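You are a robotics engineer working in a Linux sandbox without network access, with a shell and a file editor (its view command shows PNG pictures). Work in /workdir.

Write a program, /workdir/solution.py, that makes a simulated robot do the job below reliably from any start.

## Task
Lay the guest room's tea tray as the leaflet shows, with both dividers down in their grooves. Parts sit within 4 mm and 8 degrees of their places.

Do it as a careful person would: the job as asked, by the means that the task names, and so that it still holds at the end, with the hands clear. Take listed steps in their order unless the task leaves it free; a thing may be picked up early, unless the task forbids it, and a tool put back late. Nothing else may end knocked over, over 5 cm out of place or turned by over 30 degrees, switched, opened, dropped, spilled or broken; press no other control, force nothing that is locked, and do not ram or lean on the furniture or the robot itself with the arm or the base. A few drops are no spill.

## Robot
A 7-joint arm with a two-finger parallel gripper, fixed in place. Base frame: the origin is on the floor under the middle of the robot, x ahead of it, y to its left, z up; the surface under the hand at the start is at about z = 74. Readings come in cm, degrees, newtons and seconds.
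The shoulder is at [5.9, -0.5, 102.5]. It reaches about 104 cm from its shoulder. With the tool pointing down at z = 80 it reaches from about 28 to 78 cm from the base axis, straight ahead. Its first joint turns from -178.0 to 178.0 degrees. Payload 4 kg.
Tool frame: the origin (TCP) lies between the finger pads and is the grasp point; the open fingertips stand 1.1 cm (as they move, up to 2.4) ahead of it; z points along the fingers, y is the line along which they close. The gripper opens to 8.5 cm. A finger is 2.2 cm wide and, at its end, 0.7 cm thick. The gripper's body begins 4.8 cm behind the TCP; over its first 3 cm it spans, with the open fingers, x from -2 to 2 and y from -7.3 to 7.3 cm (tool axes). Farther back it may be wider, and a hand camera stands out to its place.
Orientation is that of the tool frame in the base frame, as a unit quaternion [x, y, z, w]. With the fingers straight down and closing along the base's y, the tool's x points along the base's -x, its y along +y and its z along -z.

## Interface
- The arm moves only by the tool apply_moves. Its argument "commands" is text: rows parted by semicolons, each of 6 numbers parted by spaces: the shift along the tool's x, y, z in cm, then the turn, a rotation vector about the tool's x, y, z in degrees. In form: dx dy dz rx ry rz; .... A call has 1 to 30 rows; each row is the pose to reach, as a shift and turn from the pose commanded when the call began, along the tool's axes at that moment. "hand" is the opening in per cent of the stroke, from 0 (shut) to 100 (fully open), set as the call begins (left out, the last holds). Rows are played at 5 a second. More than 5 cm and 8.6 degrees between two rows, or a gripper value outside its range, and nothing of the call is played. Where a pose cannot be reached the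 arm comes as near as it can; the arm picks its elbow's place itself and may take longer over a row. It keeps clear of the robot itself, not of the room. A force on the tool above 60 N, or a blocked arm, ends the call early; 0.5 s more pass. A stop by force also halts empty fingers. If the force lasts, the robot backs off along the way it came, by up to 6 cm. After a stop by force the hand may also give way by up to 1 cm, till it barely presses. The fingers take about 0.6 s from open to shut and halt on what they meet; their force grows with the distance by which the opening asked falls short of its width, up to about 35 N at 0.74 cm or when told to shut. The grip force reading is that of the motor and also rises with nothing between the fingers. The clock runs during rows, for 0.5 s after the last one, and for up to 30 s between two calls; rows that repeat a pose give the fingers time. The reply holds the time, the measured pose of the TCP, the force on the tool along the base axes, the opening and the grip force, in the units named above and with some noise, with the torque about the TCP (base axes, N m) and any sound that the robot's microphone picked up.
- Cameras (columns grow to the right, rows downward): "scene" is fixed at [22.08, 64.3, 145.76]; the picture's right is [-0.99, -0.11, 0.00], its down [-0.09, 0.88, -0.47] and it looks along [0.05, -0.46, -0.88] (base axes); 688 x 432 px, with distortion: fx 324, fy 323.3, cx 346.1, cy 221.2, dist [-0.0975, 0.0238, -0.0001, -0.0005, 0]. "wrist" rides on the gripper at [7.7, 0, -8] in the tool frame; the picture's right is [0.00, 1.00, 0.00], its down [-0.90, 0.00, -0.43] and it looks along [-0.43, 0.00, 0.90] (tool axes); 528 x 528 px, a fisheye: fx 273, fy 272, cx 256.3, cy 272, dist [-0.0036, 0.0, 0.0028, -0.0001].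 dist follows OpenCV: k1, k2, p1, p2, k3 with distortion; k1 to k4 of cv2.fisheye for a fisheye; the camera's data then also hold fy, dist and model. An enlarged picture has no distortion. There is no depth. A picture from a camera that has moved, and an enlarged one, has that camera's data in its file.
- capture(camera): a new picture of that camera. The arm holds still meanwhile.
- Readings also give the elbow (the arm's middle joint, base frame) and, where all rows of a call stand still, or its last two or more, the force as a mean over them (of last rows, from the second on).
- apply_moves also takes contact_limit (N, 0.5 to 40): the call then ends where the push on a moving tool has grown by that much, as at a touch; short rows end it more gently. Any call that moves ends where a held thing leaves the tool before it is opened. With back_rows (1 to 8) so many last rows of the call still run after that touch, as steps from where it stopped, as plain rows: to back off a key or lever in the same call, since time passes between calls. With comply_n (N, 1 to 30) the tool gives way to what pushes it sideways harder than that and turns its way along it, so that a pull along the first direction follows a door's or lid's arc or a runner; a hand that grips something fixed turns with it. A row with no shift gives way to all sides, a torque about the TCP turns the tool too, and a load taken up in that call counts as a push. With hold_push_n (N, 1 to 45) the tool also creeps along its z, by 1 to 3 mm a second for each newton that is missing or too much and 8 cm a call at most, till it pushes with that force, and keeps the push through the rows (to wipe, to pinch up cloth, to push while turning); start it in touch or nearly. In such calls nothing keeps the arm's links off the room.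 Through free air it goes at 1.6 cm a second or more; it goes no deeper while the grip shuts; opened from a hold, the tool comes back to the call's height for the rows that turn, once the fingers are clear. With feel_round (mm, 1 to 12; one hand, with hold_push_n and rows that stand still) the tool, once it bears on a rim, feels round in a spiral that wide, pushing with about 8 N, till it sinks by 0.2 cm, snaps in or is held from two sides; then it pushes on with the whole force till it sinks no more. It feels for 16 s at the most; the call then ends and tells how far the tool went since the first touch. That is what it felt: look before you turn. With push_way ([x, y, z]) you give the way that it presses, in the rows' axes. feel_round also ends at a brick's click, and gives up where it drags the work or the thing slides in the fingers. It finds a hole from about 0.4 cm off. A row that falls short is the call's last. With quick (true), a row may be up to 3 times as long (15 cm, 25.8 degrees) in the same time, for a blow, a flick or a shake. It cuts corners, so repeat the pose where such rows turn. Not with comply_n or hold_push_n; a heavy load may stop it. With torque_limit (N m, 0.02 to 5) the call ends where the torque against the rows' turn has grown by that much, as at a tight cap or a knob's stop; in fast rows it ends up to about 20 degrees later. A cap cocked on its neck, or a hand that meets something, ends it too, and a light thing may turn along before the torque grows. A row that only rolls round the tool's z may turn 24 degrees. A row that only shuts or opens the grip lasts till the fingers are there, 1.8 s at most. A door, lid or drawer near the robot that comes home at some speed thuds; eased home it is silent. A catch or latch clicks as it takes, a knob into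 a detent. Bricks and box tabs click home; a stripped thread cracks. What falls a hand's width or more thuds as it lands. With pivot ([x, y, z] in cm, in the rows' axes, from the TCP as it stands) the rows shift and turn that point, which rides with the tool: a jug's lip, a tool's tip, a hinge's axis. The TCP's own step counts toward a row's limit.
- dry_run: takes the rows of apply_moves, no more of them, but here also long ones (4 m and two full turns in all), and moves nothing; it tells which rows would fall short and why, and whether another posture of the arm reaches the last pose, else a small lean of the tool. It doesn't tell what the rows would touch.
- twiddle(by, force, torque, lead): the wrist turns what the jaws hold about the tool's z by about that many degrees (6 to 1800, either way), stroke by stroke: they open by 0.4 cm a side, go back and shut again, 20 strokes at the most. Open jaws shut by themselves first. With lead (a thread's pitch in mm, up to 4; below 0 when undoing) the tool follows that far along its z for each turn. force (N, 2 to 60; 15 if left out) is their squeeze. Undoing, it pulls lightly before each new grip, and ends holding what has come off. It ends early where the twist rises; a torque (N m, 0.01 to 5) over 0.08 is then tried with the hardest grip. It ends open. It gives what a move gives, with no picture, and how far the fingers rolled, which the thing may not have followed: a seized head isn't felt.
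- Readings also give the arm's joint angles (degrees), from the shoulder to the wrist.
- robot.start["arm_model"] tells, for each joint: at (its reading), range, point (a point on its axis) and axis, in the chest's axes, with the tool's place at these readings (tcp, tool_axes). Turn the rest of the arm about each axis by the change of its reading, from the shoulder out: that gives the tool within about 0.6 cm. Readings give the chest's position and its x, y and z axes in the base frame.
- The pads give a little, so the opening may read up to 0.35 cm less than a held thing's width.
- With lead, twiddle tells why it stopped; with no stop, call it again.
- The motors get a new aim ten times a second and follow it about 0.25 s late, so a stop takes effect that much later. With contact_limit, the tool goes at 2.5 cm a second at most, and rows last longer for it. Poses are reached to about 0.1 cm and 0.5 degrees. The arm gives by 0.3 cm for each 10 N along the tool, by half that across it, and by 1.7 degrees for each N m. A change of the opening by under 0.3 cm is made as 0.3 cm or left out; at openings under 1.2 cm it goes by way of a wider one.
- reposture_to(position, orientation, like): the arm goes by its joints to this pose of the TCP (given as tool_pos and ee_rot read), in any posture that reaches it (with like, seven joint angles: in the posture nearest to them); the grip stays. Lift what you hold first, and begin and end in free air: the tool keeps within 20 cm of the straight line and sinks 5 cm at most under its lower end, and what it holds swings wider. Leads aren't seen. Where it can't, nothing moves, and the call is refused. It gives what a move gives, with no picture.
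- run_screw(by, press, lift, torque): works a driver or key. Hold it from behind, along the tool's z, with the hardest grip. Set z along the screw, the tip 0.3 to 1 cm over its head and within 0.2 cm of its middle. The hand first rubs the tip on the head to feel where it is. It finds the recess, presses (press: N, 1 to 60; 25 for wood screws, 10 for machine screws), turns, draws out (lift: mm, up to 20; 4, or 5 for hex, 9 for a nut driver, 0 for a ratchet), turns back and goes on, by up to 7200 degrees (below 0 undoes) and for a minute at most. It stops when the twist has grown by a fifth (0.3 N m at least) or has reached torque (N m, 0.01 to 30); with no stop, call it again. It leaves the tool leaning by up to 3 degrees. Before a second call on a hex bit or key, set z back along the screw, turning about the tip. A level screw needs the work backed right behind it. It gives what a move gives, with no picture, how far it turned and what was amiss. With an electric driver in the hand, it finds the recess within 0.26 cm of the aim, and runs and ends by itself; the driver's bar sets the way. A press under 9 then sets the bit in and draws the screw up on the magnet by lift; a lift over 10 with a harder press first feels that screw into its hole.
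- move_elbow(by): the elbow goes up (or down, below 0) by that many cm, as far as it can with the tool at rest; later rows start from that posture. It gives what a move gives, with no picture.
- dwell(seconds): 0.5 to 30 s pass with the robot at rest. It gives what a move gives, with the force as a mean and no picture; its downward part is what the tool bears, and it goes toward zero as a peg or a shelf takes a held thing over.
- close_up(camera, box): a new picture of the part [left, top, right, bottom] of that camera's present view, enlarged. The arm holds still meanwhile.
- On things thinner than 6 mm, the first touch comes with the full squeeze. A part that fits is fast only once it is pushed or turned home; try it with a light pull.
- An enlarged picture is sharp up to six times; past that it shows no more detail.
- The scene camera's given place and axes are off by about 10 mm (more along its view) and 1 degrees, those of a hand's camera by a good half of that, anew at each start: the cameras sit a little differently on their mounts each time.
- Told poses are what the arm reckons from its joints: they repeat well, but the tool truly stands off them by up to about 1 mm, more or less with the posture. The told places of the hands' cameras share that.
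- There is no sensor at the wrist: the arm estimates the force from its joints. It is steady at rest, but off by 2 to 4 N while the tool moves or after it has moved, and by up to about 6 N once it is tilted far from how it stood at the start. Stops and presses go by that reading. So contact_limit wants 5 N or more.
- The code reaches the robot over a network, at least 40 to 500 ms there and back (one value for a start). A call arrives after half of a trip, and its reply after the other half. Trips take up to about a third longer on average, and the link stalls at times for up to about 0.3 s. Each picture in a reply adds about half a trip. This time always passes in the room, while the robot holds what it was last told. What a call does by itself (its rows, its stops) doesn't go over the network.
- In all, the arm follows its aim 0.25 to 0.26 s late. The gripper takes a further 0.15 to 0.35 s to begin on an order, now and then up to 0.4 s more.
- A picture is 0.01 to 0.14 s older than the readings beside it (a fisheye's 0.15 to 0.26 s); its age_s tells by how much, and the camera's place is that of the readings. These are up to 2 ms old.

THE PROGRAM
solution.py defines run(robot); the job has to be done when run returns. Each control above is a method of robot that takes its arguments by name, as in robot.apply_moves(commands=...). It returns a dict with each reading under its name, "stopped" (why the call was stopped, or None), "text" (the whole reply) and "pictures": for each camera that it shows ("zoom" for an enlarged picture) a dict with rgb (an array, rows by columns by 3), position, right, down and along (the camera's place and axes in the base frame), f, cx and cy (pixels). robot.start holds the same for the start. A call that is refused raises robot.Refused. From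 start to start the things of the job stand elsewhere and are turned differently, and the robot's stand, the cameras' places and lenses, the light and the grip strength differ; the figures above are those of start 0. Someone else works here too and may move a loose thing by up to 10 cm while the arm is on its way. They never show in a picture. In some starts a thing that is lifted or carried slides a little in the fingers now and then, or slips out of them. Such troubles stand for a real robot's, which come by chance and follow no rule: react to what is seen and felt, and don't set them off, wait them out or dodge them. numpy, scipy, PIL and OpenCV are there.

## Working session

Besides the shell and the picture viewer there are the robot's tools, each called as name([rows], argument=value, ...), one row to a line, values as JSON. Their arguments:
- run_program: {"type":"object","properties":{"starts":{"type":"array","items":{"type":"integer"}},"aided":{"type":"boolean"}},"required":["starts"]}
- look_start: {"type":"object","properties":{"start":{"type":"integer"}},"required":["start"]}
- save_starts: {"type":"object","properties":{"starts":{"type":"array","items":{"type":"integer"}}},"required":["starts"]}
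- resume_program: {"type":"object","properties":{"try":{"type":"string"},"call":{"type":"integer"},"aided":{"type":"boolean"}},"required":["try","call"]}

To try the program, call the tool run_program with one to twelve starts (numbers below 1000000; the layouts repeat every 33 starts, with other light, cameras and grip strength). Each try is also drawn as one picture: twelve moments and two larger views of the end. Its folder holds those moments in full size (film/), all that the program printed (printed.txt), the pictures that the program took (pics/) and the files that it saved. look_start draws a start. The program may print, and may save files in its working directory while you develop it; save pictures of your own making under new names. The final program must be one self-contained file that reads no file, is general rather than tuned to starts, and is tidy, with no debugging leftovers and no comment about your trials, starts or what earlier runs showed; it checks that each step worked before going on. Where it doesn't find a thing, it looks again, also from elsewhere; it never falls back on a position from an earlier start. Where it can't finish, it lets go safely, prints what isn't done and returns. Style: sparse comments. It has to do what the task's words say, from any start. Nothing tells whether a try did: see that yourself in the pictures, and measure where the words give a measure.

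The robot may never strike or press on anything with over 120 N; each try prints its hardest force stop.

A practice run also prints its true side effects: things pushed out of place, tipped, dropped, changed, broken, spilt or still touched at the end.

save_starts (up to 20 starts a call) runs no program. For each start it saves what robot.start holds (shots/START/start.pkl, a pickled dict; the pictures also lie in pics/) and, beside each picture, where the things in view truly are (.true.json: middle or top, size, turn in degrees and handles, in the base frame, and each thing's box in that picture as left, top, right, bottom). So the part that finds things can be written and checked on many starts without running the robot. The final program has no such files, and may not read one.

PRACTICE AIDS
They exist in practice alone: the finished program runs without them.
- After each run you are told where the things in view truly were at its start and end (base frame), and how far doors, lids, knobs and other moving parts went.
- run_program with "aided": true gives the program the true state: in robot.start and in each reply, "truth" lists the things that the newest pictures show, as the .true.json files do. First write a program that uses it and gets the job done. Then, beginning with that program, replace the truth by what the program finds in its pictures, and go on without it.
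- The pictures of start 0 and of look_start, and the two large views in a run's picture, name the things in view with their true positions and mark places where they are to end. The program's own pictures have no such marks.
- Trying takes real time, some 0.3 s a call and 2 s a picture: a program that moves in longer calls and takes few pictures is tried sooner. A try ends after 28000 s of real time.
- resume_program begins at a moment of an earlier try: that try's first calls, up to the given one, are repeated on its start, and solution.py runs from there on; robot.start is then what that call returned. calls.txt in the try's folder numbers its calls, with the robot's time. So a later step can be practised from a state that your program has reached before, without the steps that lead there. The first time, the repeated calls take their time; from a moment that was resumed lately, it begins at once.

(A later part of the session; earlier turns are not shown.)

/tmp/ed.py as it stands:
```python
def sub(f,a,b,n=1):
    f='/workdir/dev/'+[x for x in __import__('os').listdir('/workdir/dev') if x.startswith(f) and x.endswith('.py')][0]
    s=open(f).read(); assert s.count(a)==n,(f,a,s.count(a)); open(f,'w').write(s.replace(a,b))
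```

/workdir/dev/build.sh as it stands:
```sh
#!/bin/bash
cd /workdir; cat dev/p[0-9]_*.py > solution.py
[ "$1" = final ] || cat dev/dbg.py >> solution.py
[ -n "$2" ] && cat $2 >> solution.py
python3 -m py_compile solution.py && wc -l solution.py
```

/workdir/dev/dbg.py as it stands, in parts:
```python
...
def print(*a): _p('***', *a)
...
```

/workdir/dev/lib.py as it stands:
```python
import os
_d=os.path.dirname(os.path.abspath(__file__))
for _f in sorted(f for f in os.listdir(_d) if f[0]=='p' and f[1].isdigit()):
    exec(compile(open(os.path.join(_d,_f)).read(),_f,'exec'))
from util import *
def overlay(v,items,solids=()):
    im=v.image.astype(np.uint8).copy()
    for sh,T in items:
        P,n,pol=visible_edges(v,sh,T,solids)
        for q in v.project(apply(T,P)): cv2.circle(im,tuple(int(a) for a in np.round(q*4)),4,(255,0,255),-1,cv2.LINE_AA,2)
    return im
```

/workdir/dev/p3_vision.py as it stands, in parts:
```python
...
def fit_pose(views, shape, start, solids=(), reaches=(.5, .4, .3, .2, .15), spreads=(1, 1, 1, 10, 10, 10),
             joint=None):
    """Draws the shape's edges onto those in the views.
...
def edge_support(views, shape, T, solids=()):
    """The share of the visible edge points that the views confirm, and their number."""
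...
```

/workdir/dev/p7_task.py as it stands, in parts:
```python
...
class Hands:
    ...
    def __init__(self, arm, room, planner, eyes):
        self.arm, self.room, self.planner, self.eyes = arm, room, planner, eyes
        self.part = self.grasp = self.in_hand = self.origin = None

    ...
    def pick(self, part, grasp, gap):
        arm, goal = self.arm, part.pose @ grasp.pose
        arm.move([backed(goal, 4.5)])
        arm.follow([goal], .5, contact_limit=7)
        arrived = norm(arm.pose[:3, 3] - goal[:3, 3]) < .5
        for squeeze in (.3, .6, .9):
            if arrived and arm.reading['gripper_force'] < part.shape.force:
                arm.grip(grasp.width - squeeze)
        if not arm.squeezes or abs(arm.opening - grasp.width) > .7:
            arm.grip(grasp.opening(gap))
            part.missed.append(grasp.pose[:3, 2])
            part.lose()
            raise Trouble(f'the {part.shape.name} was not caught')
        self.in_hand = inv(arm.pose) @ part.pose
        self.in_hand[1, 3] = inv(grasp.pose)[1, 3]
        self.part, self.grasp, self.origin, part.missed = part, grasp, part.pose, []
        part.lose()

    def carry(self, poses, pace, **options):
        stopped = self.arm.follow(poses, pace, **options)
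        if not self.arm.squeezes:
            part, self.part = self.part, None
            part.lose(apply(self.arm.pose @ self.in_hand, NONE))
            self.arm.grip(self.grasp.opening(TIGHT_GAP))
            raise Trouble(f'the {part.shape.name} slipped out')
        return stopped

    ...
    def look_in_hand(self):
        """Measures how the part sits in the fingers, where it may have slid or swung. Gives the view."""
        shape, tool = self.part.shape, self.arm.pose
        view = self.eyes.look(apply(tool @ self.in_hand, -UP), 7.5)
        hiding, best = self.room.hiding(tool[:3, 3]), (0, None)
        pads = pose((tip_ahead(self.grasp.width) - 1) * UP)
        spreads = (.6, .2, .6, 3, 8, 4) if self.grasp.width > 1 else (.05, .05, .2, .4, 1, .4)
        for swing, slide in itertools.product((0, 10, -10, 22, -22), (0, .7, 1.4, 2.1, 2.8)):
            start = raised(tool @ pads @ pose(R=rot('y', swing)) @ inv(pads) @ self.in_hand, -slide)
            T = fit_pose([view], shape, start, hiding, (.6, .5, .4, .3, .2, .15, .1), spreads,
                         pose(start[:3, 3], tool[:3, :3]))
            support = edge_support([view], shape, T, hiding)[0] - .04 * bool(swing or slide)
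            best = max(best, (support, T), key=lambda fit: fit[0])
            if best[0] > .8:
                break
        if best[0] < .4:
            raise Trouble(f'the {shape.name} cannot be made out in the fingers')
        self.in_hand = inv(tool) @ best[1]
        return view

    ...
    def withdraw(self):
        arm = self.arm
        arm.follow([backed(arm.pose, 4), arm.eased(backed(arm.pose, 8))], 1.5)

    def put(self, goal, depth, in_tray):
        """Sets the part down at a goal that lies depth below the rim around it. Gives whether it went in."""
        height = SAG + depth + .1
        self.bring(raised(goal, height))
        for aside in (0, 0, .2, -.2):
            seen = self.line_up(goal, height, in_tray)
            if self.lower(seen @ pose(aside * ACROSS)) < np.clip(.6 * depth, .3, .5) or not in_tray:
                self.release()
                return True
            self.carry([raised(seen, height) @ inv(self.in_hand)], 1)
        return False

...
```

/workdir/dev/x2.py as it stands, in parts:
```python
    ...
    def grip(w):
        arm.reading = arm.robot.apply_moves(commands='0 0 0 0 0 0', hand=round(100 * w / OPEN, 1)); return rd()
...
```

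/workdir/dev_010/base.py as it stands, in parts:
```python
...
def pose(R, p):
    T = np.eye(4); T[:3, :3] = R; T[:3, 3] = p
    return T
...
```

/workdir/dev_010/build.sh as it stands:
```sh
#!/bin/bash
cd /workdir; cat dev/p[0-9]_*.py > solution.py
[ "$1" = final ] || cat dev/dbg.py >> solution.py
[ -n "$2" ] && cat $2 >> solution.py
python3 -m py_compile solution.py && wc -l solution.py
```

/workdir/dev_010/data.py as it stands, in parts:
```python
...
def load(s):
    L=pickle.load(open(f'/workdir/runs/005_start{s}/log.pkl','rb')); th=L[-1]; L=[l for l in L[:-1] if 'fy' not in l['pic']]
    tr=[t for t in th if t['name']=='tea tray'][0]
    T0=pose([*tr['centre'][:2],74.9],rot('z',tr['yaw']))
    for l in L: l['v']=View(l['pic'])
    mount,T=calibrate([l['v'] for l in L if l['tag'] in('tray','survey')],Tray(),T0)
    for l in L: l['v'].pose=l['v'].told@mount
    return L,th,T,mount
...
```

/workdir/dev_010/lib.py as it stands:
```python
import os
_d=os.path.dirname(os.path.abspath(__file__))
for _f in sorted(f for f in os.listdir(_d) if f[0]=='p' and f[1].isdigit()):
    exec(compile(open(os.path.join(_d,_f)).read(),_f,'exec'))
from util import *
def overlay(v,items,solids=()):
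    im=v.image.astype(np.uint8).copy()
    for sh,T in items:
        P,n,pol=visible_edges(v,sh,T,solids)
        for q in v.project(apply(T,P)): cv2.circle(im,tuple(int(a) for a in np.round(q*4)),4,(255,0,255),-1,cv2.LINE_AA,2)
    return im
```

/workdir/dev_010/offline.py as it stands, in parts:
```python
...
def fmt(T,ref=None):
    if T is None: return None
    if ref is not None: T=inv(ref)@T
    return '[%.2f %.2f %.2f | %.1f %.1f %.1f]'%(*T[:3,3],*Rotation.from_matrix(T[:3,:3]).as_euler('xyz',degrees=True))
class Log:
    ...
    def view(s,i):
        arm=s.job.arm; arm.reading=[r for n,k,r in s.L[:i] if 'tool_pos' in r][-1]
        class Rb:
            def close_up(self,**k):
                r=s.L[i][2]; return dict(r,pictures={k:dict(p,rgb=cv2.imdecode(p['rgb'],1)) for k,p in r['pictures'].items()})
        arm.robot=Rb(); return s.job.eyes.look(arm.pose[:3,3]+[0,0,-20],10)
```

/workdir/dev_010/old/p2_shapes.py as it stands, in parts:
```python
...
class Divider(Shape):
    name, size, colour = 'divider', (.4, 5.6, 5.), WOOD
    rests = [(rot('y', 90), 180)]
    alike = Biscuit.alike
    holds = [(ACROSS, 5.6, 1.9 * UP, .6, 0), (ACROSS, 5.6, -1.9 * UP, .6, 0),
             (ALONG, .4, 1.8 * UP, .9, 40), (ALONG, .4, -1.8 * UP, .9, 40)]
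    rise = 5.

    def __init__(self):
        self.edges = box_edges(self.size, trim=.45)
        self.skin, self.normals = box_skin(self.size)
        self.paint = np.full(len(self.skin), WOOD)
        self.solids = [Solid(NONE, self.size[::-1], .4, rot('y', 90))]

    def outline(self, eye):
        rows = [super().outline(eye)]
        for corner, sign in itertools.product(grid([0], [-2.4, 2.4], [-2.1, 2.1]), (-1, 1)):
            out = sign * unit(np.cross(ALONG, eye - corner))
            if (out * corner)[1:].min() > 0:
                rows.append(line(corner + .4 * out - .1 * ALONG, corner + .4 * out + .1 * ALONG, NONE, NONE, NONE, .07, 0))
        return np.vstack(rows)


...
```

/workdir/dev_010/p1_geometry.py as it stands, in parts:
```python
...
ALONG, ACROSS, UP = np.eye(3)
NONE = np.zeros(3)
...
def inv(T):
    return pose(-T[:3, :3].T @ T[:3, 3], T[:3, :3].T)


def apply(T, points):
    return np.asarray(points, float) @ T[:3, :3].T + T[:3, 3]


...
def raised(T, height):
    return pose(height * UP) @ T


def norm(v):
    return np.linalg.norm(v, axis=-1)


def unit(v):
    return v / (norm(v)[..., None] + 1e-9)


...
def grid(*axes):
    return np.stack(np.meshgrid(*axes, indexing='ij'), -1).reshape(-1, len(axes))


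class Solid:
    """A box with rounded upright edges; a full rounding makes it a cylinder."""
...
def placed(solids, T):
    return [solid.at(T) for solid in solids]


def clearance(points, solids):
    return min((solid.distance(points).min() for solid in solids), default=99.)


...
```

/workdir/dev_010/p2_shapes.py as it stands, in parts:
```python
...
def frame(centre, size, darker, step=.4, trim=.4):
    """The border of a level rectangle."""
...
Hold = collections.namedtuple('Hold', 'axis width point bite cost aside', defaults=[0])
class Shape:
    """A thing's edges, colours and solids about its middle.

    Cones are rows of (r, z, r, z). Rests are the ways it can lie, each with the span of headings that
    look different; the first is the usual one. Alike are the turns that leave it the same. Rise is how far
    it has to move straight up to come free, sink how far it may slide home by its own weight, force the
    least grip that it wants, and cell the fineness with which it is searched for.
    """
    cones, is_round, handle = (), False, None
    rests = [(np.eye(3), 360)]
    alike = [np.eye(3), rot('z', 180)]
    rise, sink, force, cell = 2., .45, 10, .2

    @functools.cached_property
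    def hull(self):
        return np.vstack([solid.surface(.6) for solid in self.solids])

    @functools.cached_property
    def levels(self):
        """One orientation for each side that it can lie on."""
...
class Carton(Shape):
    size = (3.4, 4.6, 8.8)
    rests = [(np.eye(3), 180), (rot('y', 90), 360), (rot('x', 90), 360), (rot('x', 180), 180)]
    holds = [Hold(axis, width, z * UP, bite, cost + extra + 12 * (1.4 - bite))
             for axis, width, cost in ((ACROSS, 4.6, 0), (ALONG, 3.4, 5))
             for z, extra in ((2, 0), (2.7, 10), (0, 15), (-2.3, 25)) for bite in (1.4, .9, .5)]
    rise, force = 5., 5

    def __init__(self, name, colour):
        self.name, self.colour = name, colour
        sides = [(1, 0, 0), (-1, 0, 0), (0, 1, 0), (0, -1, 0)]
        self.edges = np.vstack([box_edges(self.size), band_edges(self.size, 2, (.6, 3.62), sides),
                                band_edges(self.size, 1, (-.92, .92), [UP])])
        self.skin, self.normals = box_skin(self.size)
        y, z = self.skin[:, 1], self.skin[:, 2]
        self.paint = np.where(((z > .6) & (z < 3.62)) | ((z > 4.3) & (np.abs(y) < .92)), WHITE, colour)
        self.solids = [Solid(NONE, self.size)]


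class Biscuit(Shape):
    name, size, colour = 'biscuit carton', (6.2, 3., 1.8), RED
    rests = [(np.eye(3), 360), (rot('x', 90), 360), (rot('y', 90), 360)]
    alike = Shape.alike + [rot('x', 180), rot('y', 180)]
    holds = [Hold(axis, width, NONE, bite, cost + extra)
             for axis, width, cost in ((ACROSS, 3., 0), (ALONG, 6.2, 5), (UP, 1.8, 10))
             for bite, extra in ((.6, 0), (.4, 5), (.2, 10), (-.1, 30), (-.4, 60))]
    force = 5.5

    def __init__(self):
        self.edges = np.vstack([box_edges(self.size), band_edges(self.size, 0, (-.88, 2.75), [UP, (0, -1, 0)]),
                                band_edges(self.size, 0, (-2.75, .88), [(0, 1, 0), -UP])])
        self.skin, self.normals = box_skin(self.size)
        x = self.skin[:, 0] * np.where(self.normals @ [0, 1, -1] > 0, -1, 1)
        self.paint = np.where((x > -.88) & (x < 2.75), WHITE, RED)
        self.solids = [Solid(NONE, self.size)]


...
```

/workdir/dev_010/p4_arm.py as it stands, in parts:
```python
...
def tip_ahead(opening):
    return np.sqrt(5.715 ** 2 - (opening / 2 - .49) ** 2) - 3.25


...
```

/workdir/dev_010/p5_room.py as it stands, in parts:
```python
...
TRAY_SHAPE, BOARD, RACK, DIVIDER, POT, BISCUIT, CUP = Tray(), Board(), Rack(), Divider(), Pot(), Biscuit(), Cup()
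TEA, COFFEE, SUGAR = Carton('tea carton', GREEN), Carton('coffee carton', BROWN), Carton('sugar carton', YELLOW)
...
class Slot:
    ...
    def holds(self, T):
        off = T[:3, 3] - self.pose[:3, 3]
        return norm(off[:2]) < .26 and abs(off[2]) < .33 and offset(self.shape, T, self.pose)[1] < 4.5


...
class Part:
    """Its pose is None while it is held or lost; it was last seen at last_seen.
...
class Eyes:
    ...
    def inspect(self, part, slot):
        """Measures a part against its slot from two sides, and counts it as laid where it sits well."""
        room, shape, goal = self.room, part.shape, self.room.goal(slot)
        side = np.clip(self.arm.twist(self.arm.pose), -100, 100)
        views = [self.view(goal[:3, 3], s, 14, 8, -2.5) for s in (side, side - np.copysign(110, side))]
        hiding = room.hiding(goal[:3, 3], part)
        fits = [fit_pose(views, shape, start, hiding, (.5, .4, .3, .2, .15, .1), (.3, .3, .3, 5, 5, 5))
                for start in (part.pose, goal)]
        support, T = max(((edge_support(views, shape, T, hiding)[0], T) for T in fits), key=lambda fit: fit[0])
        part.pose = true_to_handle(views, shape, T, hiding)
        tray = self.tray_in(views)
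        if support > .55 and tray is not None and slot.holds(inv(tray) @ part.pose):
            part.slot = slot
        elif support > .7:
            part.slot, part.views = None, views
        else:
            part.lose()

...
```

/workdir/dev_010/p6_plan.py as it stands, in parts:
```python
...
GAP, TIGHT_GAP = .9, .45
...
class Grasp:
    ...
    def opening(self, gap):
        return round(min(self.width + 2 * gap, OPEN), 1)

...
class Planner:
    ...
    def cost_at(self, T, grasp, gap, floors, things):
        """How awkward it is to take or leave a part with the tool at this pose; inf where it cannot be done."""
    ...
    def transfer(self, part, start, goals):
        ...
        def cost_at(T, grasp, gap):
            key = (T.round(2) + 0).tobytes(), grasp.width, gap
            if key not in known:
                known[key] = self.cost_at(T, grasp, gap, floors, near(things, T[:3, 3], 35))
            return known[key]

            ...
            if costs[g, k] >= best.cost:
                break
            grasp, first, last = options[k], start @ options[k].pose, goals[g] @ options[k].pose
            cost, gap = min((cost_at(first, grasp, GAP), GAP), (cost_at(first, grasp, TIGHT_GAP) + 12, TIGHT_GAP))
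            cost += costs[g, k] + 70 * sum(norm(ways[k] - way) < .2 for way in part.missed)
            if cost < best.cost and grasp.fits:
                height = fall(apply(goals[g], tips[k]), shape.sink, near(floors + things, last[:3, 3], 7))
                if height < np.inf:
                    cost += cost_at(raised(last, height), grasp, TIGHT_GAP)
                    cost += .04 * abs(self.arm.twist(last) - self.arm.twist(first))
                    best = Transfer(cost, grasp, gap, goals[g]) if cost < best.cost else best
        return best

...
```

```bash
cd /workdir; python3 - <<'E'
import sys; sys.path.insert(0,'/tmp')
from ed import sub
# grip
sub('p2',"""it has to move straight up to come free, sink how far it may slide home by its own weight, force the
    least grip that it wants, and cell the fineness with which it is searched for.""","""it has to move straight up to come free, sink how far it may slide home by its own weight, slack how far
    each finger opens to let it go, and cell the fineness with which it is searched for.""")
sub('p2',"rise, sink, force, cell = 2., .45, 10, .2","rise, sink, slack, cell = 2., .45, .45, .2")
sub('p2',"    rise, force = 5., 5\n","    rise = 5.\n")
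sub('p2',"    force = 5.5\n","    slack = .2\n")
sub('p2',"""    holds = [Hold(axis, width, NONE, bite, cost + extra)
             for axis, width, cost in ((ACROSS, 3., 0), (ALONG, 6.2, 5), (UP, 1.8, 10))""","""    # Its ends dent easily.
    holds = [Hold(axis, width, NONE, bite, cost + extra)
             for axis, width, cost in ((ACROSS, 3., 0), (UP, 1.8, 10), (ALONG, 6.2, 150))""")
sub('p6',"cost += cost_at(raised(last, height), grasp, TIGHT_GAP)","cost += cost_at(raised(last, height), grasp, shape.slack)")
sub('p7',"""        for squeeze in (.3, .6, .9):
            if arrived and arm.reading['gripper_force'] < part.shape.force:""","""        for squeeze in (.3, .6):
            if arrived and arm.reading['gripper_force'] < 2.5:""")
sub('p7',"""        arm.grip(self.grasp.opening(TIGHT_GAP))
        self.withdraw()""","""        arm.grip(self.grasp.opening(part.shape.slack))
        self.withdraw()""")
# in hand
sub('p7',"""While one is held, in_hand is its pose in the tool's frame.\"\"\"""","""While one is held, in_hand is its pose in the tool's frame.\"\"\"""")
sub('p7',"self.part = self.grasp = self.in_hand = self.origin = None","self.part = self.grasp = self.in_hand = self.as_taken = self.origin = None")
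sub('p7',"""        self.in_hand = inv(arm.pose) @ part.pose
""","""        self.in_hand = self.as_taken = inv(arm.pose) @ part.pose
""")
sub('p7',"""        hiding, best = self.room.hiding(tool[:3, 3]), (0, None)
        pads = pose((tip_ahead(self.grasp.width) - 1) * UP)
""","""        hiding, best = self.room.hiding(tool[:3, 3]), (0, None)
        pads = pose((tip_ahead(self.grasp.width) - 1) * UP)
        between = apply(tool @ pads, grid((-1.1, 0, 1.1), [0], (-1, 0, 1)))
""")
sub('p7',"""            best = max(best, (support, T), key=lambda fit: fit[0])
            if best[0] > .8:""","""            if support > best[0] and clearance(between, placed(shape.solids, T)) < .3:
                best = support, T
            if best[0] > .8:""")
sub('p7',"""        self.in_hand = inv(tool) @ best[1]
""","""        # One picture is unsure of the distance; that is set by the part sliding down but never sideways.
        sight, aside = unit(best[1][:3, 3] - view.eye), unit(np.cross(tool[:3, 1], UP))
        drift = (best[1] @ inv(self.as_taken) @ pads - tool @ pads)[:3, 3] @ aside
        back = np.clip(drift * (sight @ aside) / ((sight @ aside) ** 2 + .1), -.4, .4)
        self.in_hand = inv(tool) @ pose(-back * sight) @ best[1]
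""")
sub('p7',"< np.clip(.6 * depth, .3, .5) or not in_tray","< .55 or not in_tray")
# inspect
sub('p5',"""        return norm(off[:2]) < .26 and abs(off[2]) < .33 and""","""        play = .4 if self.shape is DIVIDER else .26
        return norm(off[:2]) < play and abs(off[2]) < .33 and""")
sub('p5',"""        fits = [fit_pose(views, shape, start, hiding, (.5, .4, .3, .2, .15, .1), (.3, .3, .3, 5, 5, 5))
                for start in (part.pose, goal)]
        support, T = max(((edge_support(views, shape, T, hiding)[0], T) for T in fits), key=lambda fit: fit[0])
""","""        goal = min((goal @ pose(R=R) for R in shape.alike), key=lambda T: norm((T - part.pose).ravel()))
        fits, free, level = [], (.3, .3, .3, 5, 5, 5), (.3, .3, .002, .02, .02, 5)
        for start, spreads in ((part.pose, free), (goal, free), (goal, level)):
            T = fit_pose(views, shape, start, hiding, (.5, .4, .3, .2, .15, .1), spreads)
            support, count = edge_support(views, shape, T, hiding)
            fits.append((support + 6 * (spreads is level) / (count + 5), support, T))
        _, support, T = max(fits, key=lambda fit: fit[0])
""")
E
cat > /tmp/t13.py <<'E'
import sys; sys.path.insert(0,'/workdir/dev')
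from offline import *
SH={s.name:s for s in (DIVIDER,POT,BISCUIT,CUP,TEA,COFFEE,SUGAR)}
for run in sys.argv[1:]:
    g=Log(run); M=pickle.load(open(f'/workdir/runs/{run}/moments.pkl','rb')); print('==',run); fresh=True
    h=g.job.hands
    for d in M:
        if d['kind']=='inspect':
            if d['post'] is not None: print('      insp',fmt(d['post'],d['goal']))
            fresh=True
            continue
        if 'post' not in d: continue
        if fresh or not np.allclose(d['prior'],last): taken=d['prior']
        fresh=False; last=d['post']
        v=g.view(d['k']); sh=SH[d['name']]; H=[Solid(p[:3,3],2*hh,r,p[:3,:3]) for p,hh,r in d['hiding']]; tool=d['tool']
        class G: width=d['width']
        h.part=Part(sh); h.grasp=G; h.in_hand=d['prior']; h.as_taken=taken
        class E:
            look=staticmethod(lambda *a:v)
        class Rm:
            hiding=staticmethod(lambda *a:H)
        h.eyes=E; h.room=Rm
        try: h.look_in_hand()
        except Trouble as t: print(d['k'],t); continue
        rel=lambda T: fmt(pose(T[:3,3]-taken[:3,3],T[:3,:3]@taken[:3,:3].T))
        print(d['k'],d['name'][:7],'w',d['width'],'| old',rel(d['post']),'| new',rel(h.in_hand))
E
python3 /tmp/t13.py 010_start8 010_start9 010_start12
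```

```text
== 010_start8
27 divider w 5.6 | old [-0.07 -0.01 0.12 | -0.2 0.0 -0.5] | new [-0.01 -0.02 0.07 | -0.0 -0.0 -0.4]
      insp [-0.04 -0.04 0.05 | -0.6 -0.5 -0.1]
46 divider w 5.6 | old [-0.07 -0.01 0.05 | -0.2 -0.7 -0.4] | new [-0.02 -0.02 0.01 | -0.1 -0.6 -0.4]
      insp [-0.01 -0.00 -0.05 | -0.3 0.5 -0.1]
65 tea car w 4.6 | old [-0.05 0.02 0.10 | -0.2 0.5 -0.3] | new [0.00 0.01 0.05 | -0.2 0.5 -0.3]
      insp [0.03 -0.02 -0.01 | 0.1 -0.3 -0.3]
84 coffee  w 4.6 | old [-0.10 -0.03 0.34 | -0.2 1.0 0.2] | new [0.00 -0.04 0.22 | -0.2 1.0 0.2]
86 coffee  w 4.6 | old [-0.10 -0.01 0.39 | -0.2 1.0 0.1] | new [0.01 -0.03 0.26 | -0.1 1.1 0.1]
      insp [-0.07 -0.05 -0.01 | -0.0 0.6 0.1]
105 sugar c w 4.6 | old [-0.05 -0.03 0.12 | 0.3 0.5 0.2] | new [0.00 -0.04 0.07 | 0.3 0.5 0.2]
      insp [0.02 0.04 -0.03 | -0.1 0.6 179.9]
124 milk po w 3.8 | old [0.09 0.02 0.00 | 0.3 0.5 -0.0] | new [0.02 0.01 0.10 | 0.3 0.6 -0.0]
      insp [0.11 -0.05 -0.08 | -0.6 -0.3 19.9]
143 milk po w 3.8 | old [-0.01 -0.03 -0.00 | -0.2 0.7 -0.0] | new [0.00 -0.04 0.00 | -0.1 0.7 -0.0]
      insp [0.04 -0.03 -0.04 | -0.0 0.1 60.1]
163 biscuit w 3.0 | old [-0.23 0.01 0.30 | -0.6 -1.9 -0.4] | new [-0.06 0.01 0.10 | -0.4 -1.9 -0.4]
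      insp [0.16 0.00 0.19 | -0.7 -4.5 0.2]
182 biscuit w 3.0 | old [-0.13 -0.00 0.19 | 0.0 -1.5 -0.0] | new [-0.04 -0.03 0.09 | 0.4 -1.3 0.4]
      insp [0.10 0.01 -0.08 | -0.6 0.5 0.4]
202 biscuit w 6.2 | old [-0.14 -0.02 0.62 | -0.1 -0.6 0.1] | new [-0.03 -0.02 0.50 | -0.1 -0.6 0.1]
204 biscuit w 6.2 | old [-0.16 0.00 0.63 | 0.1 -0.8 0.4] | new [-0.04 -0.00 0.50 | 0.1 -0.8 0.4]
      insp [-0.06 -0.15 -0.03 | 0.5 0.5 179.9]
223 cup w 5.7 | old [0.10 -0.01 -0.24 | 0.4 -1.9 0.2] | new [-0.01 -0.02 -0.09 | 0.4 -1.9 0.2]
      insp [-0.04 -0.01 0.00 | 0.1 -0.1 0.2]
243 cup w 5.7 | old [0.10 0.01 -0.16 | -0.5 -0.6 -0.4] | new [0.00 0.00 -0.02 | -0.4 -0.6 -0.4]
      insp [-0.12 -0.03 0.01 | 0.0 -0.5 -0.0]
== 010_start9
27 divider w 5.6 | old [-0.03 -0.01 0.04 | 0.5 -0.2 0.4] | new [-0.01 -0.01 0.01 | 0.4 -0.2 0.4]
      insp [-0.01 -0.20 0.01 | -0.3 -0.4 0.3]
46 divider w 5.6 | old [-0.15 -0.07 0.08 | 0.4 0.2 0.4] | new [-0.03 -0.05 -0.05 | 0.5 0.3 0.6]
      insp [0.01 0.09 -0.10 | 0.2 0.3 -0.3]
65 tea car w 4.6 | old [-0.05 -0.05 0.02 | -0.8 0.6 0.0] | new [0.00 -0.05 -0.05 | -0.8 0.6 0.0]
      insp [-0.15 0.00 0.01 | -0.1 -0.3 -179.5]
84 coffee  w 4.6 | old [-0.06 -0.05 0.01 | -0.8 -0.0 0.0] | new [-0.01 -0.04 -0.04 | -0.8 0.0 0.1]
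      insp [0.05 0.10 -0.01 | 0.2 -0.2 -0.2]
103 sugar c w 4.6 | old [-0.05 -0.11 0.05 | -0.3 0.5 0.1] | new [0.00 -0.10 -0.01 | -0.3 0.5 0.1]
      insp [0.03 -0.07 0.05 | -0.0 -0.0 -0.2]
122 milk po w 3.8 | old [-0.05 -0.06 0.01 | 0.0 0.5 -0.0] | new [-0.01 -0.05 -0.03 | 0.1 0.5 -0.0]
      insp [0.14 -0.05 -0.01 | -0.7 -0.5 0.0]
141 milk po w 3.8 | old [0.15 -0.09 -0.04 | -0.0 0.7 -0.0] | new [0.03 -0.09 0.10 | 0.1 0.6 -0.0]
      insp [0.03 -0.02 -0.04 | 1.7 -1.4 -0.0]
160 biscuit w 3.0 | old [-0.12 -0.09 0.17 | -0.3 -0.8 0.2] | new [-0.03 -0.08 0.06 | -0.2 -0.8 0.2]
      insp [0.06 0.00 -0.07 | -0.1 0.5 0.4]
183 biscuit w 3.0 | old [-0.18 0.02 0.23 | -0.1 1.7 -0.0] | new [-0.13 0.02 0.17 | -0.3 1.6 -0.0]
185 biscuit w 3.0 | old [-0.19 0.03 0.23 | 0.3 1.7 0.2] | new [-0.13 0.04 0.15 | 0.3 1.5 0.2]
201 biscuit w 6.2 | old [-0.09 -0.05 0.18 | -0.7 -0.7 -0.4] | new [-0.02 -0.05 0.10 | -0.6 -0.6 -0.4]
      insp [0.10 -0.06 -0.05 | -0.2 0.5 179.4]
220 cup w 5.7 | old [0.16 -0.10 -0.36 | 0.1 -1.0 -0.0] | new [0.02 -0.07 -0.18 | -0.1 -1.0 0.4]
222 cup w 5.7 | old [0.19 -0.06 -0.32 | 0.0 -1.2 0.4] | new [0.02 -0.07 -0.12 | 0.0 -1.1 0.4]
227 cup w 5.7 | old [0.16 -0.09 -0.33 | 0.2 -1.1 0.2] | new [0.02 -0.07 -0.16 | 0.0 -1.1 0.3]
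232 cup w 5.7 | old [0.15 -0.02 -0.33 | -0.0 -1.8 0.3] | new [0.01 -0.02 -0.16 | 0.1 -1.9 0.5]
237 cup w 5.7 | old [0.09 -0.06 -0.35 | -0.0 -2.2 0.3] | new [-0.01 -0.06 -0.23 | 0.1 -2.1 0.2]
243 cup w 5.7 | old [0.18 -0.05 -0.36 | 0.6 -2.3 0.8] | new [0.01 -0.06 -0.14 | 0.6 -2.2 0.8]
      insp [-0.18 0.14 -0.01 | 4.1 2.0 1.7]
269 divider w 5.6 | old [0.06 -0.06 0.03 | 0.3 -0.0 -0.4] | new [0.01 -0.06 0.10 | 0.3 -0.1 -0.3]
      insp [0.02 -0.24 -0.14 | -1.9 0.4 -0.5]
305 cup w 5.7 | old [0.13 -0.10 0.15 | -0.2 3.2 -0.6] | new [0.09 -0.10 0.19 | -0.2 3.2 -0.6]
307 cup w 5.7 | old [0.15 -0.08 0.16 | -0.4 3.1 -0.6] | new [0.11 -0.08 0.21 | -0.4 3.1 -0.3]
      insp [0.09 0.04 -0.01 | 0.4 -0.2 -1.0]
326 cup w 5.7 | old [0.06 -0.08 -0.31 | -0.4 -2.1 -0.2] | new [0.01 -0.08 -0.26 | -0.4 -2.1 -0.1]
328 cup w 5.7 | old [0.05 -0.05 -0.36 | -0.6 -2.3 -0.3] | new [0.02 -0.05 -0.33 | -0.6 -2.2 -0.2]
333 cup w 5.7 | old [-0.01 -0.07 -0.07 | -0.4 -0.6 -0.3] | new [0.00 -0.07 -0.08 | -0.4 -0.4 -0.3]
      insp [-0.05 -0.02 0.01 | -0.2 -0.1 0.0]
      insp [-0.05 0.12 0.05 | 3.7 0.6 1.0]
== 010_start12
27 divider w 5.6 | old [-0.04 -0.01 0.12 | -0.2 -0.1 -0.1] | new [-0.03 -0.02 0.09 | -0.1 -0.1 0.0]
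      insp [-0.03 -0.03 -0.09 | -1.6 -0.0 -0.2]
46 divider w 0.4 | old [0.02 0.00 0.09 | 0.1 0.2 0.0] | new [-0.00 -0.00 0.09 | 0.1 0.2 0.0]
      insp [-0.02 -0.05 0.03 | 0.8 0.5 -0.1]
65 tea car w 4.6 | old [-0.06 -0.01 0.12 | -0.1 0.8 0.1] | new [0.00 -0.01 0.02 | -0.0 0.7 0.1]
      insp [-0.04 -0.03 0.02 | -0.0 0.5 0.3]
84 coffee  w 4.6 | old [-0.09 0.00 0.11 | -0.1 0.6 -0.1] | new [-0.01 -0.01 -0.01 | 0.0 0.6 0.0]
      insp [0.01 -0.01 0.05 | -0.1 -0.2 -0.9]
103 sugar c w 4.6 | old [-0.14 -0.03 0.09 | 0.0 0.8 0.0] | new [-0.01 -0.03 -0.09 | 0.1 0.8 0.0]
      insp [-0.00 0.04 -0.02 | 0.2 0.4 0.2]
122 milk po w 3.8 | old [0.05 -0.01 -0.03 | 0.0 0.9 -0.0] | new [0.01 -0.02 -0.00 | 0.1 0.9 -0.0]
      insp [0.16 0.07 -0.04 | -0.1 -0.9 0.0]
141 milk po w 3.8 | old [-0.01 0.01 0.04 | -0.3 -0.2 -0.0] | new [-0.00 0.01 0.02 | -0.2 -0.2 -0.0]
      insp [0.03 -0.01 -0.03 | -0.1 0.0 -0.0]
172 biscuit w 3.0 | old [-0.21 -0.04 0.23 | 0.1 -1.3 -0.0] | new [-0.05 -0.04 0.03 | 0.2 -1.3 -0.1]
      insp [0.13 0.03 0.23 | 1.2 -4.4 -0.5]
191 biscuit w 3.0 | old [-0.18 -0.04 0.23 | -0.6 -1.7 0.2] | new [-0.06 -0.04 0.07 | -0.6 -1.7 0.2]
      insp [0.09 -0.03 -0.05 | 0.9 0.8 -0.1]
211 biscuit w 6.2 | old [-0.12 -0.03 0.14 | -0.2 0.0 -0.3] | new [-0.02 -0.04 0.02 | -0.1 0.0 -0.3]
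213 biscuit w 6.2 | old [-0.18 -0.05 0.17 | -1.2 0.2 -1.4] | new [-0.02 -0.10 -0.01 | -1.4 0.4 -1.5]
      insp [0.01 0.08 -0.03 | -1.3 -0.8 177.8]
233 cup w 5.7 | old [-0.02 0.01 -0.06 | -0.6 -0.1 0.3] | new [-0.01 0.01 -0.09 | -0.5 -0.1 0.3]
      insp [-0.00 -0.02 0.04 | 0.1 -0.2 0.3]
252 cup w 5.7 | old [0.07 -0.04 -0.04 | 0.0 -0.2 0.1] | new [0.01 -0.04 0.02 | 0.0 -0.2 0.1]
      insp [0.00 -0.09 -0.00 | 0.2 -0.1 -0.5]
```

```bash
cd /workdir; bash dev/build.sh dev; cat /tmp/fake.py | head -40; cat /tmp/t3.py | head -40
```

```text
1728 solution.py
import sys; sys.path.insert(0,'/workdir/dev')
import pickle,json,glob,os,numpy as np
from PIL import Image
from replay import *
from scipy.spatial.transform import Rotation as Ro
# dry check of the wrapper: perfect arm, pictures from an earlier run in order
class Fake:
    class Refused(Exception): pass
    def __init__(s):
        s.start=pickle.load(open('/workdir/shots/0/start.pkl','rb')); s.r=dict(s.start,pictures={})
        s.F=sorted(glob.glob('/workdir/runs/007_start0/pics/*_zoom.png'),key=lambda f:int(os.path.basename(f).split('_')[0]))
    def close_up(s,**k):
        f=s.F.pop(0); return dict(stopped=None,pictures={'zoom':dict(json.load(open(f[:-3]+'json')),rgb=np.array(Image.open(f).convert('RGB')))})
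    def apply_moves(s,commands,hand=None,**k):
        v=np.array(commands.split(';')[-1].split(),float); R=Ro.from_quat(s.r['ee_rot'])
        s.r=dict(s.r,tool_pos=s.r['tool_pos']+R.apply(v[:3]),ee_rot=(R*Ro.from_rotvec(v[3:],degrees=True)).as_quat(),time=s.r['time']+8)
        if hand is not None: s.r.update(opening=hand*.085,gripper_force=20*(hand<65))
        return s.r
os.chdir('/tmp'); g={}; exec(open('/workdir/solution.py').read(),g); g['run'](Fake())
import sys,time,json; sys.path.insert(0,'/workdir/dev')
from data import *
N={'divider':DIVIDER,'small cup':CUP,'milk pot':POT,'biscuit carton':BISCUIT,'tea stick carton':TEA,'coffee stick carton':COFFEE,'sugar stick carton':SUGAR}
class R: pass
for s in map(int,sys.argv[1:]):
    r=R(); r.start=pickle.load(open(f'/workdir/shots/{s}/start.pkl','rb'))
    th={}
    for c in('scene','wrist'):
        for t in json.load(open(f'/workdir/shots/{s}/pics/000_{c}.true.json'))['things']: th[(t['name'],tuple(t['centre']))]=t
    th=list(th.values())
    if s in STARTS: th=pickle.load(open(f'/workdir/runs/005_start{s}/log.pkl','rb'))[-1]
    j=Job(r); room=j.room; tr=[t for t in th if t['name']=='tea tray'][0]
    room.tray=pose([*tr['centre'][:2],74.9],rot('z',tr['yaw'])); room.board=room.tray@pose((0,-2.5,0)); room.rack=room.tray@pose((-22.5,7.5,0))
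    for t in th:
        if t['name'] in N:
            p=[p for p in room.parts if p.shape is N[t['name']] and p.pose is None][0]; p.pose=truth_pose(t)
            if p.shape in(BISCUIT,POT): p.pose=resting(p.shape,p.pose[:3,:3],p.pose[:3,3],74.9)
            if t['tilt']>60: p.pose=p.pose@pose(R=rot('y',90)); print(t)
    o=[]
    for sl in SLOTS:
        try: p=j.part_for(sl)
        except Trouble: continue
        t0=time.time(); c,g,gap,goal=j.planner.into(p,p.pose,sl); tag=''
        if g is None: c,g,gap,goal=j.planner.stopover(p,sl); tag='STOP'
        if g is None: o.append(sl.shape.name[:3]+' NONE')
        else:
            A,B=p.pose@g.pose,goal@g.pose
            o.append('%s%s %.0f/%.0f w%.1f l%.0f,%.0f'%(sl.shape.name[:3],tag,c,g.cost,g.width,angle_between(A[:3,2],-UP),angle_between(B[:3,2],-UP))+(' %.1fs'%(time.time()-t0) if time.time()-t0>1 else ''))
        p.pose=room.goal(sl); p.slot=sl
    print(s,' | '.join(o))
```

run_program(starts=[0,1,3,10,11,14,15])

```text
start 0: the program ran to its end; ended at 509 s after 245 calls; force stops 0; side effects: none; picture: runs/012_start0/film.png
truly, at the start (base frame, cm): divider middle [25.6, 57.1, 78.0], turned -45.0 degrees; small cup middle [16.9, 47.0, 78.1], turned 130.0 degrees; milk pot middle [30.0, 62.4, 76.2], turned -114.0 degrees; biscuit carton middle [18.1, 63.8, 75.8], turned 60.0 degrees; divider middle [28.1, 54.6, 78.0], turned -45.0 degrees; small cup middle [60.5, 22.0, 78.1], turned -75.0 degrees; milk pot middle [43.9, 8.4, 76.2], turned 64.0 degrees; biscuit carton middle [52.0, 4.0, 75.8], turned 94.0 degrees; tea stick carton middle [57.2, 9.1, 79.3], turned 23.0 degrees; coffee stick carton middle [12.2, 57.5, 79.3], turned -50.0 degrees; sugar stick carton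 middle [54.2, 16.5, 79.3], turned 57.0 degrees; tea tray middle [37.5, 34.6, 77.4], turned -45.0 degrees; blue work board middle [35.7, 32.9, 75.4], turned -45.0 degrees
truly, at the end (base frame, cm): divider middle [43.4, 36.9, 79.4], turned -45.0 degrees; small cup middle [25.9, 39.5, 79.2], turned 135.0 degrees; milk pot middle [32.8, 47.5, 77.0], turned -180.0 degrees; biscuit carton middle [32.3, 32.7, 76.8], turned 45.0 degrees; divider middle [39.8, 40.6, 79.4], turned -45.0 degrees; small cup middle [42.3, 23.1, 79.2], turned -45.0 degrees; milk pot middle [50.4, 30.0, 77.0], turned 76.0 degrees; biscuit carton middle [35.7, 29.4, 76.8], turned 45.0 degrees; tea stick carton middle [37.9, 42.4, 81.3], turned 135.0 degrees; coffee stick carton middle [41.6, 38.8, 81.3], turned -45.0 degrees; sugar stick carton middle [45.3, 35.1, 81.3], turned 135.0 degrees; tea tray middle [37.5, 34.6, 77.4], turned -45.0 degrees; blue work board middle [35.7, 32.9, 75.4], turned -45.0 degrees; tea tray leaflet middle [60.0, 55.2, 87.3], turned -41.0 degrees; towel middle [80.6, 25.0, 76.4], its own corners [[85.0, 35.2, 74.3], [90.0, 25.0, 74.3], [82.2, 12.7, 76.9], [74.5, 33.0, 74.5]], 24% lying open
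137   294 *** right milk pot: the milk pot is no longer there
245   508 *** The tray is laid.

start 1: the program ran to its end; ended at 454 s after 235 calls; force stops 0; side effects: none; picture: runs/012_start1/film.png
truly, at the start (base frame, cm): divider middle [29.1, 60.7, 78.0], turned -45.0 degrees; small cup middle [21.3, 53.1, 78.1], turned -58.0 degrees; milk pot middle [36.8, 61.9, 76.2], turned -37.0 degrees; biscuit carton middle [24.8, 28.4, 75.8], turned 176.0 degrees; divider middle [31.7, 58.1, 78.0], turned -45.0 degrees; small cup middle [64.1, 25.6, 78.1], turned -75.0 degrees; milk pot middle [45.6, 10.5, 76.2], turned -37.0 degrees; biscuit carton middle [54.9, 5.2, 75.8], turned -170.0 degrees; tea stick carton middle [60.6, 12.1, 79.3], turned 69.0 degrees; coffee stick carton middle [11.2, 46.7, 79.3], turned 84.0 degrees; sugar stick carton middle [66.9, 14.6, 79.3], turned -37.0 degrees; tea tray middle [41.0, 38.2, 77.4], turned -45.0 degrees; blue work board middle [39.2, 36.4, 75.4], turned -45.0 degrees
truly, at the end (base frame, cm): divider middle [47.0, 40.4, 79.4], turned -45.0 degrees; small cup middle [29.4, 43.0, 79.2], turned 135.0 degrees; milk pot middle [36.4, 51.0, 77.0], turned -82.0 degrees; biscuit carton middle [35.8, 36.3, 76.8], turned -135.0 degrees; divider middle [43.2, 44.1, 79.4], turned -45.0 degrees; small cup middle [45.8, 26.4, 79.2], turned -45.0 degrees; milk pot middle [53.9, 33.5, 77.0], turned -20.0 degrees; biscuit carton middle [39.2, 33.0, 76.8], turned -135.0 degrees; tea stick carton middle [41.6, 46.0, 81.3], turned 135.0 degrees; coffee stick carton middle [45.2, 42.2, 81.3], turned 135.0 degrees; sugar stick carton middle [48.7, 38.6, 81.3], turned -45.0 degrees; tea tray middle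 [41.0, 38.2, 77.4], turned -45.0 degrees; blue work board middle [39.2, 36.4, 75.4], turned -45.0 degrees; tea tray leaflet middle [62.0, 61.5, 87.3], turned -49.0 degrees; towel middle [84.2, 28.6, 76.4], its own corners [[88.5, 38.7, 74.3], [93.5, 28.6, 74.3], [85.7, 16.3, 76.9], [78.0, 36.6, 74.5]], 24% lying open
235   454 *** The tray is laid.

start 3: the program ran to its end; ended at 472 s after 253 calls; force stops 0; side effects: none; picture: runs/012_start3/film.png
truly, at the start (base frame, cm): divider middle [29.1, 60.7, 78.0], turned -45.0 degrees; small cup middle [14.0, 43.0, 78.1], turned -45.0 degrees; milk pot middle [17.8, 68.4, 76.2], turned -31.0 degrees; biscuit carton middle [23.5, 47.9, 75.8], turned 17.0 degrees; divider middle [31.7, 58.1, 78.0], turned -45.0 degrees; small cup middle [68.6, 18.8, 78.1], turned 113.0 degrees; milk pot middle [46.3, 13.8, 76.2], turned -45.0 degrees; biscuit carton middle [50.1, 8.2, 75.8], turned 7.0 degrees; tea stick carton middle [62.6, 12.1, 79.3], turned 84.0 degrees; coffee stick carton middle [16.4, 61.0, 79.3], turned 67.0 degrees; sugar stick carton middle [55.9, 17.3, 79.3], turned -119.0 degrees
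truly, at the end (base frame, cm): divider middle [47.0, 40.5, 79.4], turned -45.0 degrees; small cup middle [29.4, 43.1, 79.2], turned 136.0 degrees; milk pot middle [36.2, 51.0, 77.0], turned -55.0 degrees; biscuit carton middle [35.8, 36.4, 76.8], turned 44.0 degrees; divider middle [43.3, 44.1, 79.4], turned -45.0 degrees; small cup middle [45.9, 26.7, 79.2], turned -44.0 degrees; milk pot middle [53.9, 33.4, 77.0], turned -27.0 degrees; biscuit carton middle [39.1, 33.0, 76.8], turned 45.0 degrees; tea stick carton middle [41.4, 45.9, 81.3], turned 135.0 degrees; coffee stick carton middle [45.0, 42.3, 81.3], turned -45.0 degrees; sugar stick carton middle [48.8, 38.5, 81.3], turned -45.0 degrees; tea tray middle [41.0, 38.2, 77.4], turned -45.0 degrees; blue work board middle [39.2, 36.4, 75.4], turned -45.0 degrees; tea tray leaflet middle [63.8, 60.6, 87.3], turned -37.0 degrees; towel middle [84.2, 28.6, 76.4], its own corners [[88.5, 38.7, 74.3], [93.5, 28.6, 74.3], [85.7, 16.3, 76.9], [78.0, 36.6, 74.5]], 24% lying open
163   306 *** left biscuit carton: the biscuit carton was not caught
253   471 *** The tray is laid.

start 10: the program ran to its end; ended at 477 s after 256 calls; force stops 0; side effects: none; picture: runs/012_start10/film.png
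truly, at the start (base frame, cm): divider middle [46.8, 57.1, 78.0], turned -45.0 degrees; small cup middle [32.6, 41.4, 78.1], turned -13.0 degrees; milk pot middle [41.9, 28.7, 76.2], turned -128.0 degrees; biscuit carton middle [25.0, 55.9, 75.8], turned -127.0 degrees; divider middle [49.4, 54.6, 78.0], turned -45.0 degrees; small cup middle [88.3, 17.0, 78.1], turned -108.0 degrees; milk pot middle [66.6, 10.6, 76.2], turned 22.0 degrees; biscuit carton middle [74.9, 4.3, 75.8], turned -7.0 degrees; tea stick carton middle [78.3, 12.4, 79.3], turned -72.0 degrees; coffee stick carton middle [42.1, 48.4, 79.3], turned 149.0 degrees; sugar stick carton middle [71.1, 16.6, 79.3], turned -39.0 degrees; blue work board middle [56.9, 32.9, 75.4], turned -45.0 degrees; tea tray middle [58.7, 34.6, 77.4], turned -45.0 degrees
truly, at the end (base frame, cm): divider middle [64.7, 37.0, 79.4], turned -45.0 degrees; small cup middle [47.1, 39.4, 79.2], turned 136.0 degrees; milk pot middle [54.1, 47.5, 77.0], turned -112.0 degrees; biscuit carton middle [53.5, 32.8, 76.8], turned -135.0 degrees; divider middle [60.9, 40.6, 79.4], turned -45.0 degrees; small cup middle [63.4, 23.1, 79.2], turned -46.0 degrees; milk pot middle [71.6, 30.0, 77.0], turned 37.0 degrees; biscuit carton middle [56.8, 29.4, 76.8], turned 45.0 degrees; tea stick carton middle [59.1, 42.4, 81.3], turned -45.0 degrees; coffee stick carton middle [62.8, 38.8, 81.3], turned 135.0 degrees; sugar stick carton middle [66.4, 35.1, 81.3], turned -45.0 degrees; tea tray middle [58.7, 34.6, 77.4], turned -45.0 degrees; blue work board middle [56.9, 32.9, 75.4], turned -45.0 degrees; tea tray leaflet middle [77.4, 60.6, 87.3], turned -38.0 degrees; towel middle [101.8, 25.0, 76.4], its own corners [[106.2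, 35.2, 74.3], [111.2, 25.0, 74.3], [103.4, 12.7, 76.9], [95.7, 33.0, 74.5]], 24% lying open
231   429  INSPECT right cup BAD [0.46 -0.23 0.08 | -0.1 -0.0 3.2] 0.80/69 tray [-0.01 -0.00 0.00 | -0.0 -0.0 0.0] 0.82/242
256   477 *** The tray is laid.

start 11: the program ran to its end; ended at 484 s after 251 calls; force stops 0; side effects: none; picture: runs/012_start11/film.png
truly, at the start (base frame, cm): divider middle [32.7, 57.1, 78.0], turned -45.0 degrees; small cup middle [34.4, 21.9, 78.1], turned -45.0 degrees; milk pot middle [15.5, 60.0, 76.2], turned -3.0 degrees; biscuit carton middle [24.3, 31.3, 75.8], turned 137.0 degrees; divider middle [35.2, 54.6, 78.0], turned -45.0 degrees; small cup middle [68.8, 21.6, 78.1], turned 13.0 degrees; milk pot middle [51.3, 10.3, 76.2], turned 134.0 degrees; biscuit carton middle [62.9, 4.2, 75.8], turned 14.0 degrees; tea stick carton middle [66.5, 10.8, 79.3], turned 52.0 degrees; coffee stick carton middle [12.5, 49.7, 79.3], turned -32.0 degrees; sugar stick carton middle [60.7, 16.2, 79.3], turned -154.0 degrees; tea tray middle [44.5, 34.6, 77.4], turned -45.0 degrees; blue work board middle [42.8, 32.9, 75.4], turned -45.0 degrees
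truly, at the end (base frame, cm): divider middle [50.5, 36.9, 79.4], turned -45.0 degrees; small cup middle [32.9, 39.5, 79.2], turned 135.0 degrees; milk pot middle [39.9, 47.6, 77.0], turned -27.0 degrees; biscuit carton middle [39.3, 32.8, 76.8], turned 45.0 degrees; divider middle [46.8, 40.6, 79.4], turned -45.0 degrees; small cup middle [49.5, 23.0, 79.2], turned -45.0 degrees; milk pot middle [57.4, 29.9, 77.0], turned 164.0 degrees; biscuit carton middle [42.7, 29.5, 76.8], turned 44.0 degrees; tea stick carton middle [45.0, 42.5, 81.3], turned 135.0 degrees; coffee stick carton middle [48.6, 38.8, 81.3], turned -45.0 degrees; sugar stick carton middle [52.4, 35.0, 81.3], turned -45.0 degrees; tea tray middle [44.6, 34.7, 77.4], turned -45.0 degrees; blue work board middle [42.8, 32.9, 75.4], turned -45.0 degrees; tea tray leaflet middle [66.7, 57.9, 87.3], turned -47.0 degrees; towel middle [87.7, 25.0, 76.4], its own corners [[92.1, 35.2, 74.3], [97.0, 25.0, 74.3], [89.3, 12.7, 76.9], [81.5, 33.0, 74.5]], 24% lying open
142   281 *** right milk pot: the milk pot is no longer there
251   483 *** The tray is laid.

start 14: the program ran to its end; ended at 424 s after 235 calls; force stops 0; side effects: none; picture: runs/012_start14/film.png
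truly, at the start (base frame, cm): divider middle [32.7, 57.1, 78.0], turned -45.0 degrees; small cup middle [26.5, 52.5, 78.1], turned -53.0 degrees; milk pot middle [24.3, 29.3, 76.2], turned -41.0 degrees; biscuit carton middle [33.0, 23.7, 75.8], turned -24.0 degrees; divider middle [35.2, 54.6, 78.0], turned -45.0 degrees; small cup middle [69.6, 22.0, 78.1], turned 46.0 degrees; milk pot middle [56.1, 10.7, 76.2], turned 47.0 degrees; biscuit carton middle [51.3, 6.5, 75.8], turned 103.0 degrees; tea stick carton middle [75.8, 17.5, 79.3], turned 166.0 degrees; coffee stick carton middle [23.2, 66.9, 79.3], turned 122.0 degrees; sugar stick carton middle [60.0, 18.2, 79.3], turned -162.0 degrees; tea tray middle [44.5, 34.6, 77.4], turned -45.0 degrees
truly, at the end (base frame, cm): divider middle [50.5, 37.0, 79.4], turned -45.0 degrees; small cup middle [32.8, 39.6, 79.2], turned 135.0 degrees; milk pot middle [40.0, 47.5, 77.0], turned -46.0 degrees; biscuit carton middle [39.4, 32.7, 76.8], turned 45.0 degrees; divider middle [46.8, 40.6, 79.4], turned -45.0 degrees; small cup middle [49.3, 23.0, 79.2], turned -46.0 degrees; milk pot middle [57.3, 30.0, 77.0], turned 42.0 degrees; biscuit carton middle [42.7, 29.4, 76.8], turned 45.0 degrees; tea stick carton middle [45.0, 42.4, 81.3], turned 135.0 degrees; coffee stick carton middle [48.7, 38.8, 81.3], turned 136.0 degrees; sugar stick carton middle [52.2, 35.1, 81.3], turned 135.0 degrees; tea tray middle [44.5, 34.7, 77.4], turned -45.0 degrees; blue work board middle [42.8, 32.9, 75.4], turned -45.0 degrees; tea tray leaflet middle [67.9, 55.7, 87.3], turned -53.0 degrees; towel middle [87.7, 25.0, 76.4], its own corners [[92.1, 35.2, 74.3], [97.0, 25.0, 74.3], [89.3, 12.7, 76.9], [81.5, 33.0, 74.5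]], 24% lying open
235   424 *** The tray is laid.

start 15: the program ran to its end; ended at 450 s after 235 calls; force stops 0; side effects: none; picture: runs/012_start15/film.png
truly, at the start (base frame, cm): divider middle [39.7, 50.1, 78.0], turned -45.0 degrees; small cup middle [39.5, 59.7, 78.1], turned -5.0 degrees; milk pot middle [18.1, 41.7, 76.2], turned -144.0 degrees; biscuit carton middle [26.2, 28.3, 75.8], turned 27.0 degrees; divider middle [42.3, 47.5, 78.0], turned -45.0 degrees; small cup middle [73.7, 18.6, 78.1], turned 21.0 degrees; milk pot middle [62.8, -0.6, 76.2], turned 2.0 degrees; biscuit carton middle [67.8, -3.7, 75.8], turned -135.0 degrees; tea stick carton middle [78.0, 8.0, 79.3], turned 53.0 degrees; coffee stick carton middle [29.2, 53.2, 79.3], turned 149.0 degrees; sugar stick carton middle [83.0, 11.5, 79.3], turned 152.0 degrees; blue work board middle [49.9, 25.8, 75.4], turned -45.0 degrees; tea tray middle [51.6, 27.6, 77.4], turned -45.0 degrees
truly, at the end (base frame, cm): divider middle [57.6, 29.9, 79.4], turned -45.0 degrees; small cup middle [40.1, 32.5, 79.2], turned 135.0 degrees; milk pot middle [46.9, 40.5, 77.0], turned -169.0 degrees; biscuit carton middle [46.5, 25.7, 76.8], turned 45.0 degrees; divider middle [53.8, 33.5, 79.4], turned -45.0 degrees; small cup middle [56.5, 16.1, 79.2], turned -45.0 degrees; milk pot middle [64.4, 23.0, 77.0], turned 19.0 degrees; biscuit carton middle [49.8, 22.4, 76.8], turned -135.0 degrees; tea stick carton middle [52.0, 35.4, 81.3], turned 135.0 degrees; coffee stick carton middle [55.6, 31.7, 81.3], turned 136.0 degrees; sugar stick carton middle [59.2, 28.1, 81.3], turned -45.0 degrees; tea tray middle [51.6, 27.6, 77.4], turned -45.0 degrees; blue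 work board middle [49.9, 25.8, 75.4], turned -45.0 degrees; tea tray leaflet middle [76.8, 47.0, 87.3], turned -32.0 degrees; towel middle [94.8, 18.0, 76.4], its own corners [[99.2, 28.1, 74.3], [104.1, 17.9, 74.3], [96.3, 5.6, 76.9], [88.6, 26.0, 74.5]], 24% lying open
235   450 *** The tray is laid.
```

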